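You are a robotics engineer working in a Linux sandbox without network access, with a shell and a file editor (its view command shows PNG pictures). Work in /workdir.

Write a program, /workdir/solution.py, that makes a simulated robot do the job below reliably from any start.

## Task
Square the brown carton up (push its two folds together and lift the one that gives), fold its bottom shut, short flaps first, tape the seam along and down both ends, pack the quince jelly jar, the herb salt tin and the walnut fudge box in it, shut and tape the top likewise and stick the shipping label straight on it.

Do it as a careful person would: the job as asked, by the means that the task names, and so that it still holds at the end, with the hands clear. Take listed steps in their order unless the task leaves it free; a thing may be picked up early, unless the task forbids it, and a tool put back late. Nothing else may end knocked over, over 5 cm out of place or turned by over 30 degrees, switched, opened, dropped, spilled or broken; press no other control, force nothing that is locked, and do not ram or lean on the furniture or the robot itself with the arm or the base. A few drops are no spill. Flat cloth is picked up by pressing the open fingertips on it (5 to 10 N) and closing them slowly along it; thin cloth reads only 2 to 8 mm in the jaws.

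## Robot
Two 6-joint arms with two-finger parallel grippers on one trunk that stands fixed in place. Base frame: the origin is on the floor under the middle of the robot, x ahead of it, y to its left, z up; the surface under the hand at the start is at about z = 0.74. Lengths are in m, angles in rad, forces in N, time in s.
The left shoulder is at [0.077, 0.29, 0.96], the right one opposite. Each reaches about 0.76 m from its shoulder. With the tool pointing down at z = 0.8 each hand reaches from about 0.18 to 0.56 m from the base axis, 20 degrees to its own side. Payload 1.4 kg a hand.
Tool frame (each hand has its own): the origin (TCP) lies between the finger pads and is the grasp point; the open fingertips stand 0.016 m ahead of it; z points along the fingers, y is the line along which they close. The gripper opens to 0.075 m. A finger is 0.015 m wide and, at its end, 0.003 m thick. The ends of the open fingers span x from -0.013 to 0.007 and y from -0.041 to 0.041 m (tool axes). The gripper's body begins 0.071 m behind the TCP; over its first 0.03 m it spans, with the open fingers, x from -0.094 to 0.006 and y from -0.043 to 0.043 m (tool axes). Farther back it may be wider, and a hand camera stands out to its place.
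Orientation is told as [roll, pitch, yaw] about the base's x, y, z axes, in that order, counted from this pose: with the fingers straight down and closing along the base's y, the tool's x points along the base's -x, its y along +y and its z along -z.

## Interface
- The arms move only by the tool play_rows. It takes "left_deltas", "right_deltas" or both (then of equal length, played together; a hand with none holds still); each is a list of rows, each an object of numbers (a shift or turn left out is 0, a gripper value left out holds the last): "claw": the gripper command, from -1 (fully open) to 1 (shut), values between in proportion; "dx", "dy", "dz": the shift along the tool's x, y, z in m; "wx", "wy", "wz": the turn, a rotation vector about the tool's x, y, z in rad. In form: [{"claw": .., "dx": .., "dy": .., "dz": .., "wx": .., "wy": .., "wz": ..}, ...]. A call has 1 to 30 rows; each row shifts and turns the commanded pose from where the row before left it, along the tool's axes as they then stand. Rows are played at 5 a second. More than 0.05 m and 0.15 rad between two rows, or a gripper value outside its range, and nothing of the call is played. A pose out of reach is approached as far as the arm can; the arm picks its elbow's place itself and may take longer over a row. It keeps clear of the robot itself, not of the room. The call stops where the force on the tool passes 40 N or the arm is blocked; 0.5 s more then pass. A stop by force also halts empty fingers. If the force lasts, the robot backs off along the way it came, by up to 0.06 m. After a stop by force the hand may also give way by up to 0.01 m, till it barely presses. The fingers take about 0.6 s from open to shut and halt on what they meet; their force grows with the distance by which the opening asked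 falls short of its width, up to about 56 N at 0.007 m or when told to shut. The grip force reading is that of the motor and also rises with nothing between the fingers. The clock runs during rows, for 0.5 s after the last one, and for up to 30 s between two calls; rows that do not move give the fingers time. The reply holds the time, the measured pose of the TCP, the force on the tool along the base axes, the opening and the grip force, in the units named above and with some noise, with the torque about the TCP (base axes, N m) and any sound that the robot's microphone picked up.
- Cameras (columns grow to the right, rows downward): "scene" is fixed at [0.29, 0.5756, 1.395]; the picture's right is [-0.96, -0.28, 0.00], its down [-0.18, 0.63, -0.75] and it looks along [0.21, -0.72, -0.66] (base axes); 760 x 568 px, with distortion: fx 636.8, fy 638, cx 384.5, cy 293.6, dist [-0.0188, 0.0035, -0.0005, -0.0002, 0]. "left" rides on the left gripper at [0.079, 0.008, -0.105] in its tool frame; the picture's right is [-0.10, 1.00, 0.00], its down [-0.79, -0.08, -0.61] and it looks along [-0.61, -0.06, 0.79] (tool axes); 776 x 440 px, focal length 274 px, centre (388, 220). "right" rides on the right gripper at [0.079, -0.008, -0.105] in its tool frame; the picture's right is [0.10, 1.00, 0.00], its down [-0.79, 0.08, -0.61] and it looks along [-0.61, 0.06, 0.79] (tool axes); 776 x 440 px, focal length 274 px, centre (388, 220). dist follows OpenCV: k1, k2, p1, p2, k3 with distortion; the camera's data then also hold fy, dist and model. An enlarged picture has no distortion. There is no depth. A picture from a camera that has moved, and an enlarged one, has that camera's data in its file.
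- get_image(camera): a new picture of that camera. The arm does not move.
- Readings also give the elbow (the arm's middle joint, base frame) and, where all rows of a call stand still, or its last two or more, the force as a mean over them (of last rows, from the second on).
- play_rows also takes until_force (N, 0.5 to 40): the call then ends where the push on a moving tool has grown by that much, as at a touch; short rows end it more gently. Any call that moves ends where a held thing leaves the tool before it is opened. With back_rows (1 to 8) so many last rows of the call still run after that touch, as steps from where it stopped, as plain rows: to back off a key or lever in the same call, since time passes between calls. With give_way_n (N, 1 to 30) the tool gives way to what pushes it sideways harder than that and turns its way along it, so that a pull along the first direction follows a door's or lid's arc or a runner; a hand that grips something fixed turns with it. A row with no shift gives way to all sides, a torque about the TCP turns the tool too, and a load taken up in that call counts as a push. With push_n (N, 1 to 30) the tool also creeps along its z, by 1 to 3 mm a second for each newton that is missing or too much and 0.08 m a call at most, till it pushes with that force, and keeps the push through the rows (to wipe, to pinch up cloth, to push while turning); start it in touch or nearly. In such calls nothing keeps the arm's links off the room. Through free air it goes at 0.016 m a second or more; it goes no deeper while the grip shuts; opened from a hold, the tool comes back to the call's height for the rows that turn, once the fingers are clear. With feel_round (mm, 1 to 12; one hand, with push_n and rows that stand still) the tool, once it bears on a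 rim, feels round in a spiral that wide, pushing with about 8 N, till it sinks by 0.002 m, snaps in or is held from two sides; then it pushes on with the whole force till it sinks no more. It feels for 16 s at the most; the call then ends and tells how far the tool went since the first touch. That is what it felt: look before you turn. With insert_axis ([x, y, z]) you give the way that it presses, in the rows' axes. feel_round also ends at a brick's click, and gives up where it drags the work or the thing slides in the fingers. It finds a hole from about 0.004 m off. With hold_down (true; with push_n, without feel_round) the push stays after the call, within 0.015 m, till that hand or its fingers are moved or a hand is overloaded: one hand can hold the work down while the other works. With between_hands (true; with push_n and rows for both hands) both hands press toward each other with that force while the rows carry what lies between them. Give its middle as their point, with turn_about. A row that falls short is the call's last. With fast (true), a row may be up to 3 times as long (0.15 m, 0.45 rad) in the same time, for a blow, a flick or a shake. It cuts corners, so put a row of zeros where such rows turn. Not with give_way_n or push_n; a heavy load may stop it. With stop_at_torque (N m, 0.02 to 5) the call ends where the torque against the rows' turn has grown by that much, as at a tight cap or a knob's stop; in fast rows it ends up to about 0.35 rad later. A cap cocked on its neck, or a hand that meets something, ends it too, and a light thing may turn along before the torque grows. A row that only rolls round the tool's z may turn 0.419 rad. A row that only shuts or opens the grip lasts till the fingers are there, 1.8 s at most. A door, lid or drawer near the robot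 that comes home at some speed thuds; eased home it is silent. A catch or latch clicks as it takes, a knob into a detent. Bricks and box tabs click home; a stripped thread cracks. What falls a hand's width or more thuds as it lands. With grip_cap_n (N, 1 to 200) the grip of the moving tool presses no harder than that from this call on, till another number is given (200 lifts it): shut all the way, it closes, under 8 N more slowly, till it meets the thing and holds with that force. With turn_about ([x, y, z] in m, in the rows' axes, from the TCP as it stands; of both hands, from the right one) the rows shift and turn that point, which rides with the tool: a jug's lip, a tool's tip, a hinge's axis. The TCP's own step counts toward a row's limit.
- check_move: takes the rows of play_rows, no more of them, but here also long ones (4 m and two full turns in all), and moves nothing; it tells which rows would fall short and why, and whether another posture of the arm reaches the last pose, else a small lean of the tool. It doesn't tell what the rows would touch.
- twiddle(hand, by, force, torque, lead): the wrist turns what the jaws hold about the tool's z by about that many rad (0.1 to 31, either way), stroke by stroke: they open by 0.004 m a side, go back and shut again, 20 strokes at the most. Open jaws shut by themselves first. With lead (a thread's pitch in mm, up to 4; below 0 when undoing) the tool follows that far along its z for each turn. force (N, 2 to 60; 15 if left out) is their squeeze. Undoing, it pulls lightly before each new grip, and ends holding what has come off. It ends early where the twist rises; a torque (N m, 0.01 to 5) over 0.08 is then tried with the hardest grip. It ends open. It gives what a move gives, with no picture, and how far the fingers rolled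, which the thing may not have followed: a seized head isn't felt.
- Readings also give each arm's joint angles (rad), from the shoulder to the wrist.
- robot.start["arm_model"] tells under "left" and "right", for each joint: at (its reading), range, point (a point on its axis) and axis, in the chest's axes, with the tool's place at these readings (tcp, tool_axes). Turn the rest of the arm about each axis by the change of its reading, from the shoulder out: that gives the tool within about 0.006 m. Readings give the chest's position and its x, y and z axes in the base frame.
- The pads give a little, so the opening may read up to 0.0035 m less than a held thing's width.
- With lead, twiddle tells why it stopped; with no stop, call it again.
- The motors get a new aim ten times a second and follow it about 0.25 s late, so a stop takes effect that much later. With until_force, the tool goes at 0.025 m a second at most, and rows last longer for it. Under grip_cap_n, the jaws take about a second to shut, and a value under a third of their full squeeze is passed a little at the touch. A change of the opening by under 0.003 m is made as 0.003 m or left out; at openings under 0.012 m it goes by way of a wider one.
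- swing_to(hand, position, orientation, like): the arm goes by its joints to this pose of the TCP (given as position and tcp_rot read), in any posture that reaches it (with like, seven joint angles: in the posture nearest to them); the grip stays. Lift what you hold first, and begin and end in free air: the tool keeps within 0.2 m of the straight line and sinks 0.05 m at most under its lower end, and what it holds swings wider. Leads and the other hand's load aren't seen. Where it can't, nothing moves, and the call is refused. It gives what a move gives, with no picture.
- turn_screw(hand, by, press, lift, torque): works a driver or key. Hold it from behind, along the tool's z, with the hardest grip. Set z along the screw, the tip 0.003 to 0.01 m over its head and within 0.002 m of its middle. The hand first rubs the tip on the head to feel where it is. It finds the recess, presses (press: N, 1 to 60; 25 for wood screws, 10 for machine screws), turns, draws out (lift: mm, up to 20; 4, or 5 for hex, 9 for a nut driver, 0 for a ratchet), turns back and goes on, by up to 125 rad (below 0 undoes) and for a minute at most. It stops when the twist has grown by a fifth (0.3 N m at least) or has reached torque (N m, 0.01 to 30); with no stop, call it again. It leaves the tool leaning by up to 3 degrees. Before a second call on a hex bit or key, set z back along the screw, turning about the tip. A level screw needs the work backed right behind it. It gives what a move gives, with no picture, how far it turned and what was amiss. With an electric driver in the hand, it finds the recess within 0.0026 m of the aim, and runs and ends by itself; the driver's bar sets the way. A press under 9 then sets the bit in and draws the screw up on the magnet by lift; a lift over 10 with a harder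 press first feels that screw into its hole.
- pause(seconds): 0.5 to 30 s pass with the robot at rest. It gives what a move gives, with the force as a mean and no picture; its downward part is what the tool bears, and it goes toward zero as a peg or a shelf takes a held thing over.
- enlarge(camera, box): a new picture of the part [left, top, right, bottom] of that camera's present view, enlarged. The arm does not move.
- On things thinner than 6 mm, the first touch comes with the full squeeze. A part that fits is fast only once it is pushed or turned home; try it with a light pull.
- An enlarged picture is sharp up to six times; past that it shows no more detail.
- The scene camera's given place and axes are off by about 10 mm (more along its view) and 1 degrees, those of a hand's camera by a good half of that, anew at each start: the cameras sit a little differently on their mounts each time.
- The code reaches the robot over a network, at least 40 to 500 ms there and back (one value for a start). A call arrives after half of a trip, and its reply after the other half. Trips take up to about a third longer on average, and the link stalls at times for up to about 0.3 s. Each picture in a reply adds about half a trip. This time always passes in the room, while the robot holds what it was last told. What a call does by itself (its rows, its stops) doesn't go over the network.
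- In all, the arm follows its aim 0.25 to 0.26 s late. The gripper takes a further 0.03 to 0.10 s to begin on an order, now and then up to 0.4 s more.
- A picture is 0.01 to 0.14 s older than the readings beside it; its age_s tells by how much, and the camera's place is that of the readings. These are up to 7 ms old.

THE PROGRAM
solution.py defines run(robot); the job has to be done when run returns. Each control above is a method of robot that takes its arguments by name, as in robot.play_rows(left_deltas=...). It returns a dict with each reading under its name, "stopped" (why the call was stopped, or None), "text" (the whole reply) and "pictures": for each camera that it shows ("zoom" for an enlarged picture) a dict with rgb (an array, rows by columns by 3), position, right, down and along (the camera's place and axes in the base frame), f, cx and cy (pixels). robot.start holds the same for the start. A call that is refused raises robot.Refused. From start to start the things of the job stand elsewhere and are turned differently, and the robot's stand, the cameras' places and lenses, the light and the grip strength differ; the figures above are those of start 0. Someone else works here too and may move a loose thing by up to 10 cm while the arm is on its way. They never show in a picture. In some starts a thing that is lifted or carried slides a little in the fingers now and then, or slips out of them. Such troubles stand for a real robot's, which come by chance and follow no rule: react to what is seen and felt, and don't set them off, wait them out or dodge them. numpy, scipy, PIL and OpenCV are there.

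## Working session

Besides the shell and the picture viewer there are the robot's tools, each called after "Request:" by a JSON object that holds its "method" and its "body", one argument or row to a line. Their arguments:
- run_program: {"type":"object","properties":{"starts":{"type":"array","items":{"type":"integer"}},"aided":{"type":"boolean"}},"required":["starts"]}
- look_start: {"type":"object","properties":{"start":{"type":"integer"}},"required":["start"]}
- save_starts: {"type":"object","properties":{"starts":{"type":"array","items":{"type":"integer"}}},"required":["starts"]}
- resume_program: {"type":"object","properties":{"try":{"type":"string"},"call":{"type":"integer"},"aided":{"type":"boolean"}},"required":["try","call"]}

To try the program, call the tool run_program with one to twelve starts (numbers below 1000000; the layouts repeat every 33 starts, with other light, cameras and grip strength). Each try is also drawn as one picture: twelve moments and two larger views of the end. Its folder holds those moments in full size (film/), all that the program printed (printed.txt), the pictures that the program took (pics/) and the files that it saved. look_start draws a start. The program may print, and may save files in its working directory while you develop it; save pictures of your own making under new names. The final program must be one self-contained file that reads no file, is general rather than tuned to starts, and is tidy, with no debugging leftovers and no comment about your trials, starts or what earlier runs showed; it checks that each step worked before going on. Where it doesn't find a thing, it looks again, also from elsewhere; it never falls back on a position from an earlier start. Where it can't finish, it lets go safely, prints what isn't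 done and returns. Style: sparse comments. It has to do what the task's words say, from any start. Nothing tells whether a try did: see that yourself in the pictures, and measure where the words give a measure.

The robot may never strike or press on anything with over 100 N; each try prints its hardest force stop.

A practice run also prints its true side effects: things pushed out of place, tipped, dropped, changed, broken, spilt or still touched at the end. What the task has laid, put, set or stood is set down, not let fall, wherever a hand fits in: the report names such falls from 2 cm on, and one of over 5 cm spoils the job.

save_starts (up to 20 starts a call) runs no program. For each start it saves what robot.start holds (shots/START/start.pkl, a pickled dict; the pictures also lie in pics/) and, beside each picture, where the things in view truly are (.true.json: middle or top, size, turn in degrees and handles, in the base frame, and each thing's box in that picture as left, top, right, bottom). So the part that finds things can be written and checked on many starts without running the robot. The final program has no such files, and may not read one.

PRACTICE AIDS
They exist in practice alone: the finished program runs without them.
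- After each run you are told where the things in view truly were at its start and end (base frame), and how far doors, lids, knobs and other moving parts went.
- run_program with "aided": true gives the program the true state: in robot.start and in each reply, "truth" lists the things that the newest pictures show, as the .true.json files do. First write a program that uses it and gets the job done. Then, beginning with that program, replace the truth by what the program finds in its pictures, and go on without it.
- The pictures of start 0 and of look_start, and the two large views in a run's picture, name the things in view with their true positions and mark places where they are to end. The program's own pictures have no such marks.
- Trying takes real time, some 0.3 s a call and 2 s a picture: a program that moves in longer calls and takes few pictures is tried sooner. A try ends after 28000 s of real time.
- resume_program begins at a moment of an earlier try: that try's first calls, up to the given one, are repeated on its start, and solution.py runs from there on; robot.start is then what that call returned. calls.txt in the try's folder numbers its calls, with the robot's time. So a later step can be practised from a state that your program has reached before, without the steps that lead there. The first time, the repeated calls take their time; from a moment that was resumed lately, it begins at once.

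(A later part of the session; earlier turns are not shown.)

Request:
{"method": "run_program", "body": {
  "starts": [24,57,90,123],
  "aided": true
}}

```text
start 24: the program ran to its end; ended at 1021 s after 635 calls; force stops 0; side effects: none; picture: runs/112_start24/film.png
truly, at the start (base frame, m): brown carton middle [0.422, -0.152, 0.742], turned -168.0 degrees; quince jelly jar middle [0.589, 0.059, 0.777], turned -100.0 degrees; brown carton inside top [0.412, -0.106, 0.816], turned -168.0 degrees; herb salt tin middle [0.676, 0.151, 0.77], turned -144.0 degrees; walnut fudge box middle [0.57, 0.179, 0.758], turned -122.0 degrees; shipping label middle [0.685, -0.024, 0.815], turned -156.0 degrees; brown carton back wall middle [0.281, -0.183, 0.751], turned to 178.0 degrees (shut 90.0, open 0.0); brown carton back bottom flap middle [0.261, -0.094, 0.751], turned to 0.0 degrees (shut 90.0, open 0.0); brown carton right bottom flap middle [0.23, -0.105, 0.744], turned to 0.0 degrees (shut 90.0, open 0.0); brown carton back top flap middle [0.3, -0.271, 0.751], turned to 0.1 degrees (shut 90.0, open 0.0); brown carton front bottom flap middle [0.403, -0.064, 0.742], turned to 0.0 degrees (shut 90.0, open 0.0); brown carton left wall middle [0.454, -0.145, 0.749], turned to 2.0 degrees (shut 90.0, open 0.0); brown carton left bottom flap middle [0.436, -0.061, 0.749], turned to 0.0 degrees (shut 90.0, open 0.0); brown carton front top flap middle [0.441, -0.24, 0.742], turned to 0.1 degrees (shut 90.0, open 0.0); brown carton left top flap middle [0.472, -0.229, 0.749], turned to 0.0 degrees (shut 90.0, open 0.0); red tape gun middle [0.295, -0.372, 0.769], turned -51.0 degrees
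truly, at the end (base frame, m): brown carton middle [0.431, -0.252, 0.795], turned 132.0 degrees; shipping label middle [0.46, -0.22, 0.85], turned -139.0 degrees; brown carton front top flap middle [0.459, -0.228, 0.848], turned to 90.2 degrees (shut 90.0, open 0.0); brown carton right top flap middle [0.44, -0.149, 0.844], turned to 89.9 degrees (shut 90.0, open 0.0); red tape gun middle [0.297, -0.375, 0.769], turned -50.0 degrees; brown carton right wall middle [0.414, -0.122, 0.795], turned to 88.4 degrees (shut 90.0, open 0.0); brown carton back top flap middle [0.512, -0.175, 0.848], turned to 90.0 degrees (shut 90.0, open 0.0); brown carton left top flap middle [0.532, -0.254, 0.844], turned to 89.9 degrees (shut 90.0, open 0.0); brown carton left wall middle [0.557, -0.281, 0.795], turned to 88.4 degrees (shut 90.0, open 0.0); brown carton back wall middle [0.54, -0.15, 0.795], turned to 91.6 degrees (shut 90.0, open 0.0)
truly, parts that move: brown carton back wall turns from 90 (shut) to 0 (open) degrees: 178 at the start, 45 to 178 on the way, 91.6 at the end; brown carton back bottom flap turns from 90 (shut) to 0 (open) degrees: 0 at the start, -17.1 to 90.4 on the way, 90 at the end; brown carton right bottom flap turns from 90 (shut) to 0 (open) degrees: 0 at the start, 0 to 146.8 on the way, 89.7 at the end; brown carton back top flap turns from 90 (shut) to 0 (open) degrees: 0.1 at the start, -0.3 to 90.1 on the way, 90 at the end; brown carton front bottom flap turns from 90 (shut) to 0 (open) degrees: 0 at the start, -16.8 to 90.2 on the way, 90 at the end; brown carton left wall turns from 90 (shut) to 0 (open) degrees: 2 at the start, 2 to 135 on the way, 88.4 at the end; brown carton left bottom flap turns from 90 (shut) to 0 (open) degrees: 0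 at the start, -0.6 to 144.2 on the way, 89.7 at the end; brown carton front top flap turns from 90 (shut) to 0 (open) degrees: 0.1 at the start, -1.7 to 90.3 on the way, 90.2 at the end

start 57: the program ran to its end; ended at 1387 s after 686 calls; force stops 0; side effects: none; picture: runs/112_start57/film.png
truly, at the start (base frame, m): brown carton middle [0.422, -0.152, 0.742], turned -168.0 degrees; quince jelly jar middle [0.589, 0.059, 0.777], turned -100.0 degrees; brown carton inside top [0.412, -0.106, 0.816], turned -168.0 degrees; herb salt tin middle [0.676, 0.151, 0.77], turned -144.0 degrees; walnut fudge box middle [0.57, 0.179, 0.758], turned -122.0 degrees; shipping label middle [0.685, -0.024, 0.815], turned -156.0 degrees; brown carton back wall middle [0.281, -0.183, 0.751], turned to 178.0 degrees (shut 90.0, open 0.0); brown carton back bottom flap middle [0.261, -0.094, 0.751], turned to 0.0 degrees (shut 90.0, open 0.0); brown carton right bottom flap middle [0.23, -0.105, 0.744], turned to 0.0 degrees (shut 90.0, open 0.0); brown carton back top flap middle [0.3, -0.271, 0.751], turned to 0.1 degrees (shut 90.0, open 0.0); brown carton front bottom flap middle [0.403, -0.064, 0.742], turned to 0.0 degrees (shut 90.0, open 0.0); brown carton left wall middle [0.454, -0.145, 0.749], turned to 2.0 degrees (shut 90.0, open 0.0); brown carton left bottom flap middle [0.436, -0.061, 0.749], turned to 0.0 degrees (shut 90.0, open 0.0); brown carton front top flap middle [0.441, -0.24, 0.742], turned to 0.1 degrees (shut 90.0, open 0.0); brown carton left top flap middle [0.472, -0.229, 0.749], turned to 0.0 degrees (shut 90.0, open 0.0); red tape gun middle [0.295, -0.372, 0.769], turned -51.0 degrees
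truly, at the end (base frame, m): brown carton middle [0.432, -0.256, 0.795], turned 133.0 degrees; shipping label middle [0.46, -0.23, 0.85], turned -137.0 degrees; brown carton front top flap middle [0.459, -0.231, 0.848], turned to 90.3 degrees (shut 90.0, open 0.0); brown carton right top flap middle [0.438, -0.153, 0.844], turned to 89.9 degrees (shut 90.0, open 0.0); red tape gun middle [0.296, -0.371, 0.769], turned -51.0 degrees; brown carton right wall middle [0.413, -0.126, 0.795], turned to 88.9 degrees (shut 90.0, open 0.0); brown carton back top flap middle [0.512, -0.178, 0.848], turned to 90.2 degrees (shut 90.0, open 0.0); brown carton left top flap middle [0.533, -0.256, 0.844], turned to 89.9 degrees (shut 90.0, open 0.0); brown carton back wall middle [0.539, -0.153, 0.795], turned to 91.1 degrees (shut 90.0, open 0.0); brown carton left wall middle [0.558, -0.283, 0.795], turned to 88.9 degrees (shut 90.0, open 0.0)
truly, parts that move: brown carton back wall turns from 90 (shut) to 0 (open) degrees: 178 at the start, 45 to 178 on the way, 91.1 at the end; brown carton back bottom flap turns from 90 (shut) to 0 (open) degrees: 0 at the start, -16.9 to 90.3 on the way, 90 at the end; brown carton right bottom flap turns from 90 (shut) to 0 (open) degrees: 0 at the start, 0 to 146.6 on the way, 89.7 at the end; brown carton back top flap turns from 90 (shut) to 0 (open) degrees: 0.1 at the start, -0.8 to 90.3 on the way, 90.2 at the end; brown carton front bottom flap turns from 90 (shut) to 0 (open) degrees: 0 at the start, -17.6 to 90.3 on the way, 90 at the end; brown carton left wall turns from 90 (shut) to 0 (open) degrees: 2 at the start, 2 to 135 on the way, 88.9 at the end; brown carton left bottom flap turns from 90 (shut) to 0 (open) degrees: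 0 at the start, -0.4 to 142.8 on the way, 89.7 at the end; brown carton front top flap turns from 90 (shut) to 0 (open) degrees: 0.1 at the start, -1.9 to 90.3 on the way, 90.3 at the end

start 90: the program ran to its end; ended at 1190 s after 624 calls; force stops 0; side effects: none; picture: runs/112_start90/film.png
truly, at the start (base frame, m): brown carton middle [0.422, -0.152, 0.742], turned -168.0 degrees; quince jelly jar middle [0.589, 0.059, 0.777], turned -100.0 degrees; brown carton inside top [0.412, -0.106, 0.816], turned -168.0 degrees; herb salt tin middle [0.676, 0.151, 0.77], turned -144.0 degrees; walnut fudge box middle [0.57, 0.179, 0.758], turned -122.0 degrees; shipping label middle [0.685, -0.024, 0.815], turned -156.0 degrees; brown carton back wall middle [0.281, -0.183, 0.751], turned to 178.0 degrees (shut 90.0, open 0.0); brown carton back top flap middle [0.3, -0.271, 0.751], turned to 0.1 degrees (shut 90.0, open 0.0); brown carton front top flap middle [0.441, -0.24, 0.742], turned to 0.1 degrees (shut 90.0, open 0.0); brown carton left wall middle [0.454, -0.145, 0.749], turned to 2.0 degrees (shut 90.0, open 0.0); brown carton back bottom flap middle [0.261, -0.094, 0.751], turned to 0.0 degrees (shut 90.0, open 0.0); brown carton left top flap middle [0.472, -0.229, 0.749], turned to 0.0 degrees (shut 90.0, open 0.0); brown carton right bottom flap middle [0.23, -0.105, 0.744], turned to 0.0 degrees (shut 90.0, open 0.0); brown carton front bottom flap middle [0.403, -0.064, 0.742], turned to 0.0 degrees (shut 90.0, open 0.0); brown carton left bottom flap middle [0.436, -0.061, 0.749], turned to 0.0 degrees (shut 90.0, open 0.0); red tape gun middle [0.295, -0.372, 0.769], turned -51.0 degrees
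truly, at the end (base frame, m): brown carton middle [0.433, -0.255, 0.795], turned 132.0 degrees; shipping label middle [0.462, -0.228, 0.85], turned -138.0 degrees; brown carton front top flap middle [0.46, -0.231, 0.848], turned to 90.2 degrees (shut 90.0, open 0.0); brown carton right top flap middle [0.441, -0.152, 0.844], turned to 89.9 degrees (shut 90.0, open 0.0); red tape gun middle [0.297, -0.375, 0.769], turned -51.0 degrees; brown carton right wall middle [0.416, -0.125, 0.795], turned to 88.8 degrees (shut 90.0, open 0.0); brown carton back top flap middle [0.514, -0.178, 0.848], turned to 89.9 degrees (shut 90.0, open 0.0); brown carton left top flap middle [0.533, -0.257, 0.844], turned to 89.9 degrees (shut 90.0, open 0.0); brown carton right bottom flap middle [0.441, -0.152, 0.745], turned to 89.7 degrees (shut 90.0, open 0.0); brown carton back wall middle [0.541, -0.154, 0.795], turned to 91.2 degrees (shut 90.0, open 0.0); brown carton left wall middle [0.559, -0.284, 0.795], turned to 88.8 degrees (shut 90.0, open 0.0)
truly, parts that move: brown carton back wall turns from 90 (shut) to 0 (open) degrees: 178 at the start, 45 to 178 on the way, 91.2 at the end; brown carton back top flap turns from 90 (shut) to 0 (open) degrees: 0.1 at the start, -0.1 to 90 on the way, 89.9 at the end; brown carton front top flap turns from 90 (shut) to 0 (open) degrees: 0.1 at the start, -2.1 to 90.4 on the way, 90.2 at the end; brown carton left wall turns from 90 (shut) to 0 (open) degrees: 2 at the start, 2 to 135 on the way, 88.8 at the end; brown carton back bottom flap turns from 90 (shut) to 0 (open) degrees: 0 at the start, -18.8 to 90.4 on the way, 90 at the end; brown carton left top flap turns from 90 (shut) to 0 (open) degrees: 0 at the start, -1.4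 to 142.8 on the way, 89.9 at the end; brown carton right bottom flap turns from 90 (shut) to 0 (open) degrees: 0 at the start, 0 to 144.9 on the way, 89.7 at the end; brown carton front bottom flap turns from 90 (shut) to 0 (open) degrees: 0 at the start, -14.8 to 90.3 on the way, 90 at the end

start 123: the program ran to its end; ended at 1322 s after 888 calls; force stops 0; side effects: none; picture: runs/112_start123/film.png
truly, at the start (base frame, m): brown carton middle [0.422, -0.152, 0.742], turned -168.0 degrees; quince jelly jar middle [0.589, 0.059, 0.777], turned -100.0 degrees; brown carton inside top [0.412, -0.106, 0.816], turned -168.0 degrees; herb salt tin middle [0.676, 0.151, 0.77], turned -144.0 degrees; walnut fudge box middle [0.57, 0.179, 0.758], turned -122.0 degrees; shipping label middle [0.685, -0.024, 0.815], turned -156.0 degrees; brown carton back bottom flap middle [0.261, -0.094, 0.751], turned to 0.0 degrees (shut 90.0, open 0.0); brown carton back wall middle [0.281, -0.183, 0.751], turned to 178.0 degrees (shut 90.0, open 0.0); brown carton right bottom flap middle [0.23, -0.105, 0.744], turned to 0.0 degrees (shut 90.0, open 0.0); brown carton front bottom flap middle [0.403, -0.064, 0.742], turned to 0.0 degrees (shut 90.0, open 0.0); brown carton left bottom flap middle [0.436, -0.061, 0.749], turned to 0.0 degrees (shut 90.0, open 0.0); brown carton back top flap middle [0.3, -0.271, 0.751], turned to 0.1 degrees (shut 90.0, open 0.0); brown carton left wall middle [0.454, -0.145, 0.749], turned to 2.0 degrees (shut 90.0, open 0.0); brown carton front top flap middle [0.441, -0.24, 0.742], turned to 0.1 degrees (shut 90.0, open 0.0); brown carton left top flap middle [0.472, -0.229, 0.749], turned to 0.0 degrees (shut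 90.0, open 0.0); red tape gun middle [0.295, -0.372, 0.769], turned -51.0 degrees
truly, at the end (base frame, m): brown carton middle [0.43, -0.25, 0.795], turned 131.0 degrees; shipping label middle [0.461, -0.223, 0.85], turned -139.0 degrees; brown carton front top flap middle [0.459, -0.226, 0.848], turned to 90.3 degrees (shut 90.0, open 0.0); brown carton right top flap middle [0.441, -0.147, 0.844], turned to 89.9 degrees (shut 90.0, open 0.0); brown carton right wall middle [0.417, -0.12, 0.795], turned to 89.0 degrees (shut 90.0, open 0.0); brown carton back top flap middle [0.514, -0.176, 0.848], turned to 89.9 degrees (shut 90.0, open 0.0); brown carton left top flap middle [0.531, -0.254, 0.844], turned to 89.9 degrees (shut 90.0, open 0.0); red tape gun middle [0.357, -0.465, 0.769], turned -12.0 degrees; brown carton right bottom flap middle [0.441, -0.147, 0.745], turned to 89.7 degrees (shut 90.0, open 0.0); brown carton left wall middle [0.556, -0.282, 0.795], turned to 89.0 degrees (shut 90.0, open 0.0); brown carton back wall middle [0.542, -0.152, 0.795], turned to 91.0 degrees (shut 90.0, open 0.0); brown carton back bottom flap middle [0.514, -0.176, 0.742], turned to 90.0 degrees (shut 90.0, open 0.0)
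truly, parts that move: brown carton back bottom flap turns from 90 (shut) to 0 (open) degrees: 0 at the start, -17 to 90.4 on the way, 90 at the end; brown carton back wall turns from 90 (shut) to 0 (open) degrees: 178 at the start, 45 to 178 on the way, 91 at the end; brown carton right bottom flap turns from 90 (shut) to 0 (open) degrees: 0 at the start, 0 to 139.6 on the way, 89.7 at the end; brown carton front bottom flap turns from 90 (shut) to 0 (open) degrees: 0 at the start, -18.2 to 90.2 on the way, 90 at the end; brown carton left bottom flap turns from 90 (shut) to 0 (open) degrees: 0 at the start, -0.1 to 146.4 on the way, 89.7 at the end; brown carton back top flap turns from 90 (shut) to 0 (open) degrees: 0.1 at the start, -0.6 to 90 on the way, 89.9 at the end; brown carton left wall turns from 90 (shut) to 0 (open) degrees: 2 at the start, 2 to 135 on the way, 89 at the end; brown carton front top flap turns from 90 (shut) to 0 (open) degrees: 0.1 at the start, -1.3 to 90.3 on the way, 90.3 at the end
```

```bash
cd /workdir; for s in 24 57 90 123; do echo "== $s"; grep -E "HITCH|BAD|SHORT|stopped|FAILED|thud|snap|take gun|put_down gun|label" runs/112_start$s/log.txt | cut -c1-210; done
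```

```text
== 24
  found box [ 2 -1] jar [-2 -2] tin [-2 -2] gun [1 1] label [-3 -3] table [-163 -454] -44.0 1.3 2
[47 115s] take gun at [ 295 -377] moved [ 0 -3] err [ 0.9 -2.1] 0.3 tilt 0 1
[59 134s] put_down gun at [ 258 -576] moved [-2  4] err [-2.2 -0.5] 0.1 tilt 0 1
  TEXT 111 stopped in row 4 (right hand): the held thing left the tool; the commanded pose is now the measured one
[237 388s] take gun at [ 256 -577] moved [-2 -1] err [-4.2 -1.3] 0.3 tilt 0 1
  TEXT 283 heard: snap
[298 481s] put_down gun at [ 254 -576] moved [-2  1] err [-4.3 -0.2] 0.6 tilt 0 1
[498 796s] take gun at [ 254 -577] moved [ 0 -1] err [-4.5 -0.9] 0.5 tilt 0 1
  TEXT 544 heard: snap
[559 887s] put_down gun at [ 254 -576] moved [0 0] err [-4.9 -0.5] 0.6 tilt 0 1
[570 904s] stick_label [ 483 -202  795] yaw=132 up=-1.00 wall=91.6 bb=90 fb=90 lb=90 rb=90 | err=[-1.3 -1.3 -0.2] rot=[-0.  -0.  -0.6] wall+0.9  sl:0.66/2.0 
[573 914s] take_label label at [677 -22] moved [-1  4] err [-3.9  0.5] 0.2 tilt 0 1
  label sl [ 1.  -0.7  0.2  1.4  0.9  1.6] 0.65 [2.4 4.  2.7] true [ 0 -1 -4] 0.3 25
  label slr [ 5.  -7.2 -0.6 -1.8  1.   2.5] 0.76 [1.1 1.2 1.5] true [ 0 -2 -4] 0.3 25
  label slrr [ 5.2 -7.1 -0.4 -1.8  1.4  2.2] 0.73 [1.1 1.2 1.2] true [ 0 -3 -4] 0.3 25
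[590 946s] stick_label [ 483 -202  795] yaw=132 up=-1.00 wall=91.6 bb=90 fb=90 lb=90 rb=90 | err=[-1.  -0.8 -0.2] rot=[-0.  -0.  -0.6] wall+0.8  sl:0.73/1.9 
  label slr [ 3.3  5.2 -0.6  0.  -0.  -0. ] 0.58 [0.8 0.8 1.3] true [3 6 1] -0.2 0
[622 998s] take gun at [ 257 -576] moved [3 1] err [-1.4  0. ] 0.5 tilt 0 1
[634 1018s] put_down gun at [ 294 -378] moved [-1 -1] err [-2.4 -0.3] 0.3 tilt 0 1
== 57
  found box [1 0] jar [-1 -1] tin [0 0] gun [1 2] label [-1 -2] table [-155 -461] -43.0 1.3 3
[47 139s] take gun at [ 296 -375] moved [-2 -4] err [-0.9 -2.3] -0.0 tilt 0 1
[59 162s] put_down gun at [ 284 -578] moved [4 2] err [-1.1 -1.6] 0.1 tilt 0 1
[222 466s] take gun at [ 281 -577] moved [-3  1] err [-3.8 -0.8] 0.3 tilt 0 1
  TEXT 266 heard: snap
[281 579s] put_down gun at [ 284 -572] moved [2 5] err [-4.3 -1.4] -0.3 tilt 0 1
[479 974s] take gun at [ 284 -572] moved [0 0] err [-4.2 -1.4] -0.1 tilt 0 1
  TEXT 483 stopped in row 4 (right hand): the held thing left the tool; the commanded pose is now the measured one
[483 982s] HITCH the arm was stopped (stopped in row 4 (right hand): the held thing left the tool; the commanded pose is now the measured one)
[484 982s] (HITCH the arm was stopped (stopped in row 4 (right hand): the held thing left the tool; the commanded pose is now the measured one)) [ 486 -203  795] yaw=133 up=-1.00 wall=91.1 bb=89 fb=89 lb=90 rb=
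Starting afresh, since the arm was stopped (stopped in row 4 (right hand): the held thing left the tool; the commanded pose is now the measured one).
[512 1039s] take gun at [ 285 -569] moved [ 0 -1] err [-4.2 -1.5] 0.3 tilt 0 1
[523 1059s] HITCH the tape gun does not sit right in the fingers
[524 1059s] (HITCH the tape gun does not sit right in the fingers) [ 486 -203  795] yaw=133 up=-1.00 wall=91.1 bb=90 fb=90 lb=90 rb=90 l:[45  2  5] e=[5 2 5] r:[-154   -3  -44] e=[-5 -4  4]
[536 1089s] put_down gun at [ 287 -572] moved [ 2 -3] err [-2.4 -0.2] 0.5 tilt 0 1
[555 1124s] take gun at [ 285 -573] moved [-2 -1] err [-4.4 -1.4] 0.1 tilt 0 1
  TEXT 599 heard: snap
[614 1235s] put_down gun at [ 286 -574] moved [ 1 -1] err [-3.9 -1.2] -0.2 tilt 0 1
[625 1257s] stick_label [ 486 -204  795] yaw=133 up=-1.00 wall=91.1 bb=90 | err=[-1.1 -0.5 -0.3] rot=[-0.   0.  -0.1] wall+0.0  sl:0.60/2.0 
[628 1269s] take_label label at [680 -20] moved [-3  4] err [-4.5  1.7] 0.3 tilt 0 1
  label sl [ 3.4 -7.9 -0.1 -2.7 -0.2  0.5] 0.65 [1.9 2.8 2.1] true [ 2 -2 -4] 0.2 25
  label slr [ 3.9 -4.  -0.7  0.4 -0.   1. ] 0.75 [1.  1.1 1.2] true [ 1 -2 -4] 0.2 25
[641 1297s] stick_label [ 486 -204  795] yaw=133 up=-1.00 wall=91.1 bb=90 fb=90 lb=90 rb=90 | err=[-0.8  0.7 -0.2] rot=[-0.  -0.  -0.1] wall-0.1  sl:0.78/1.8 
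  label slr [ 1.9 -2.4 -0.5  0.  -0.   0. ] 0.56 [0.8 0.8 1.1] true [ 2 -1  1] 0.3 0
[673 1360s] take gun at [ 288 -574] moved [ 2 -1] err [-1.9 -1.9] -0.7 tilt 0 1
[685 1383s] put_down gun at [ 294 -373] moved [-1  2] err [-3.3 -1. ] 0.4 tilt 0 1
== 90
  found box [1 0] jar [-2 -1] tin [0 0] gun [0 1] label [-2 -3] table [-162 -454] -44.0 1.3 3
[47 130s] take gun at [ 294 -376] moved [-1 -3] err [-0.5 -2. ] 0.1 tilt 0 1
[58 151s] put_down gun at [ 258 -577] moved [-2  3] err [-2.  -1.8] 0.2 tilt 0 1
  TEXT 110 stopped in row 3 (right hand): the held thing left the tool; the commanded pose is now the measured one
[224 441s] take gun at [ 256 -577] moved [-2  0] err [-3.9 -1.6] 0.8 tilt 0 1
  TEXT 269 heard: snap
[284 549s] put_down gun at [ 256 -578] moved [ 0 -1] err [-4.2 -1.2] -0.3 tilt 0 1
[490 934s] take gun at [ 256 -578] moved [ 0 -1] err [-4.2 -1.9] -0.4 tilt 0 1
  TEXT 535 heard: snap
[550 1042s] put_down gun at [ 258 -570] moved [2 9] err [-2.  -0.1] 0.6 tilt 0 1
[561 1063s] stick_label [ 486 -205  795] yaw=132 up=-1.00 wall=91.3 bb=90 fb=90 lb=90 rb=90 | err=[-1.3  0.7 -0.2] rot=[-0.  -0.   0.5] wall+0.2  sl:0.71/2.1 
[564 1074s] take_label label at [677 -22] moved [-3  4] err [-4.9  0.8] 0.1 tilt 0 1
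  label sl [ 2.1 -3.   0.6  0.9  0.9  1.1] 0.65 [2.8 3.7 3. ] true [ 1  0 -3] 0.5 26
  label slr [ 4.2 -3.3 -0.6  0.9  0.7  1.7] 0.74 [1.  1.  1.5] true [ 1 -2 -1] 0.5 25
[577 1101s] stick_label [ 486 -205  795] yaw=132 up=-1.00 wall=91.3 bb=90 fb=90 lb=90 rb=90 | err=[-1.5  0.8 -0.2] rot=[-0.  -0.   0.3] wall+0.0  sl:0.79/2.0 
  label slr [ 3.4 -0.1 -0.4  0.  -0.   0. ] 0.59 [0.8 0.8 1.3] true [4 1 1] -0.2 0
[611 1164s] take gun at [ 259 -570] moved [ 1 -1] err [-1.2 -0.7] -0.1 tilt 0 1
[623 1186s] put_down gun at [ 294 -378] moved [ 0 -1] err [-3.  -0.4] 0.2 tilt 0 1
== 123
  found box [2 0] jar [-1 -2] tin [-1  0] gun [0 1] label [-2 -3] table [-164 -469] -43.0 1.3 2
[47 114s] take gun at [ 295 -375] moved [ 0 -2] err [-0.3 -1. ] 0.5 tilt 0 1
[59 133s] put_down gun at [ 276 -579] moved [-4  1] err [-3.8 -1.5] 0.7 tilt 0 1
  SHORT 149 square_up next_step left hand out of reach, approached as far as the arm can
[245 391s] take gun at [ 276 -579] moved [-1  0] err [-4.5 -1.5] 0.5 tilt 0 1
  TEXT 252 stopped in row 5 (right hand): the held thing left the tool; the commanded pose is now the measured one
[252 400s] HITCH the arm was stopped (stopped in row 5 (right hand): the held thing left the tool; the commanded pose is now the measured one)
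[253 400s] (HITCH the arm was stopped (stopped in row 5 (right hand): the held thing left the tool; the commanded pose is now the measured one)) [ 431 -170  866] yaw=132 up=-1.00 wall=88.8 bb=87 fb=87 lb=90 rb=
Starting afresh, since the arm was stopped (stopped in row 5 (right hand): the held thing left the tool; the commanded pose is now the measured one).
[280 443s] take gun at [ 276 -580] moved [-2  0] err [-4. -1.] 0.1 tilt 0 1
  TEXT 326 heard: snap
[341 532s] put_down gun at [ 277 -578] moved [0 2] err [-3.5 -1.1] 0.8 tilt 0 1
[549 851s] take gun at [ 276 -579] moved [-1 -1] err [-4.2 -1.8] 0.5 tilt 0 1
  TEXT 596 heard: snap
[611 948s] put_down gun at [ 277 -582] moved [ 1 -4] err [-3.9 -0.3] 0.1 tilt 0 1
[622 966s] stick_label [ 485 -201  795] yaw=131 up=-1.00 wall=91.0 bb=90 fb=90 lb=90 rb=90 | err=[-0.8 -1.3 -0.3] rot=[ 0.  -0.  -0.8] wall+0.0  sl:0.64/2.2 
[625 975s] take_label label at [677 -21] moved [-3  5] err [-4.9  1.2] -0.1 tilt 0 1
  label sl [ 2.8 -3.5  0.7 -0.5  0.8  0.9] 0.71 [2.9 3.8 3.2] true [ 2  1 -6] 1.0 26
  label slr [ 3.6 -2.2 -0.4  0.2  0.7  1.1] 0.82 [0.9 1.  1.4] true [ 2  1 -5] 1.0 26
[639 999s] stick_label [ 485 -201  795] yaw=131 up=-1.00 wall=91.0 bb=90 fb=90 lb=90 rb=90 | err=[-1.1  0.1 -0.3] rot=[ 0. -0. -0.] wall-0.1  sl:0.76/2.0 
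  label slr [ 3.8  0.5 -0.1  0.  -0.  -0. ] 0.59 [0.8 0.8 1.3] true [4 2 1] 0.5 0
[672 1052s] take gun at [ 277 -583] moved [ 0 -1] err [-3.7 -1. ] 0.0 tilt 0 1
  TEXT 676 stopped in row 13 (right hand): the held thing left the tool; the commanded pose is now the measured one
[676 1060s] HITCH the arm was stopped (stopped in row 13 (right hand): the held thing left the tool; the commanded pose is now the measured one)
[677 1060s] (HITCH the arm was stopped (stopped in row 13 (right hand): the held thing left the tool; the commanded pose is now the measured one)) [ 485 -201  795] yaw=131 up=-1.00 wall=91.0 bb=90 fb=90 lb=90 r
Starting afresh, since the arm was stopped (stopped in row 13 (right hand): the held thing left the tool; the commanded pose is now the measured one).
[693 1082s] take gun at [ 342 -412] moved [-1  0] err [ 3.9 16.6] -28.3 tilt 0 1
[702 1093s] take gun at [ 350 -431] moved [  8 -19] err [ 1.8 21.3] -32.8 tilt 0 1
[704 1094s] take gun at [ 351 -432] moved [ 1 -1] err [ 3.1 20.4] -32.7 tilt 0 1
[713 1104s] take gun at [ 350 -438] moved [-1 -6] err [ 1.5 22.5] -35.9 tilt 0 1
[722 1115s] take gun at [ 352 -437] moved [1 1] err [ 2.5 23.7] -35.4 tilt 0 1
[726 1122s] HITCH the gun could not be gripped
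[727 1122s] (HITCH the gun could not be gripped) [ 485 -201  795] yaw=131 up=-1.00 wall=91.0 bb=90 fb=90 lb=90 rb=90 l:[ 515 -112  264] e=[-1 -1 -1] r:[-32 276 -26] e=[-1  1 -3]
[740 1139s] take gun at [ 354 -439] moved [ 3 -2] err [ 5.5 21.2] -35.4 tilt 0 1
[747 1148s] take gun at [ 352 -438] moved [-3  1] err [ 1.9 22. ] -35.7 tilt 0 1
[753 1155s] take gun at [ 352 -438] moved [0 0] err [ 2.2 22.1] -35.4 tilt 0 1
[761 1164s] take gun at [ 352 -437] moved [0 1] err [ 2.3 23.1] -35.1 tilt 0 1
[768 1173s] take gun at [ 354 -437] moved [2 0] err [ 2. 22.] -34.3 tilt 0 1
[774 1182s] HITCH the gun could not be gripped
[775 1182s] (HITCH the gun could not be gripped) [ 485 -201  795] yaw=131 up=-1.00 wall=91.0 bb=90 fb=90 lb=90 rb=90 l:[ 515 -110  265] e=[-2  0  0] r:[-32 274 -24] e=[1 1 0]
[788 1199s] take gun at [ 357 -439] moved [ 3 -2] err [ 4.7 21.3] -33.9 tilt 0 1
[796 1208s] take gun at [ 355 -440] moved [-1 -1] err [ 1.4 21.6] -34.3 tilt 0 1
[805 1219s] take gun at [ 357 -442] moved [ 2 -2] err [ 2.  22.7] -34.6 tilt 0 1
[814 1229s] take gun at [ 361 -442] moved [4 0] err [ 1.5 21.6] -33.3 tilt 0 1
[822 1239s] take gun at [ 359 -442] moved [-1  0] err [ 1.4 22.6] -34.3 tilt 0 1
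[826 1246s] HITCH the gun could not be gripped
[827 1246s] (HITCH the gun could not be gripped) [ 485 -201  795] yaw=131 up=-1.00 wall=91.0 bb=90 fb=90 lb=90 rb=90 l:[ 515 -111  264] e=[-2  0 -1] r:[-39 271 -24] e=[ 1  0 -1]
[840 1263s] take gun at [ 362 -443] moved [ 2 -1] err [ 3.6 21.6] -34.3 tilt 0 1
[847 1272s] take gun at [ 360 -442] moved [-2  1] err [ 1.9 22.6] -34.4 tilt 0 1
[855 1281s] take gun at [ 360 -442] moved [0 0] err [ 1.7 22.6] -34.2 tilt 0 1
[864 1292s] take gun at [ 360 -442] moved [0 0] err [ 1.7 22.4] -34.3 tilt 0 1
[870 1299s] take gun at [ 359 -443] moved [ 0 -1] err [ 1.5 21.6] -34.4 tilt 0 1
[876 1308s] HITCH the gun could not be gripped
[877 1308s] (HITCH the gun could not be gripped) [ 485 -201  795] yaw=131 up=-1.00 wall=91.0 bb=90 fb=90 lb=90 rb=90 l:[ 515 -112  265] e=[-1 -1 -1] r:[-40 271 -24] e=[ 1 -1 -1]
FAILED 10 the gun could not be gripped
```

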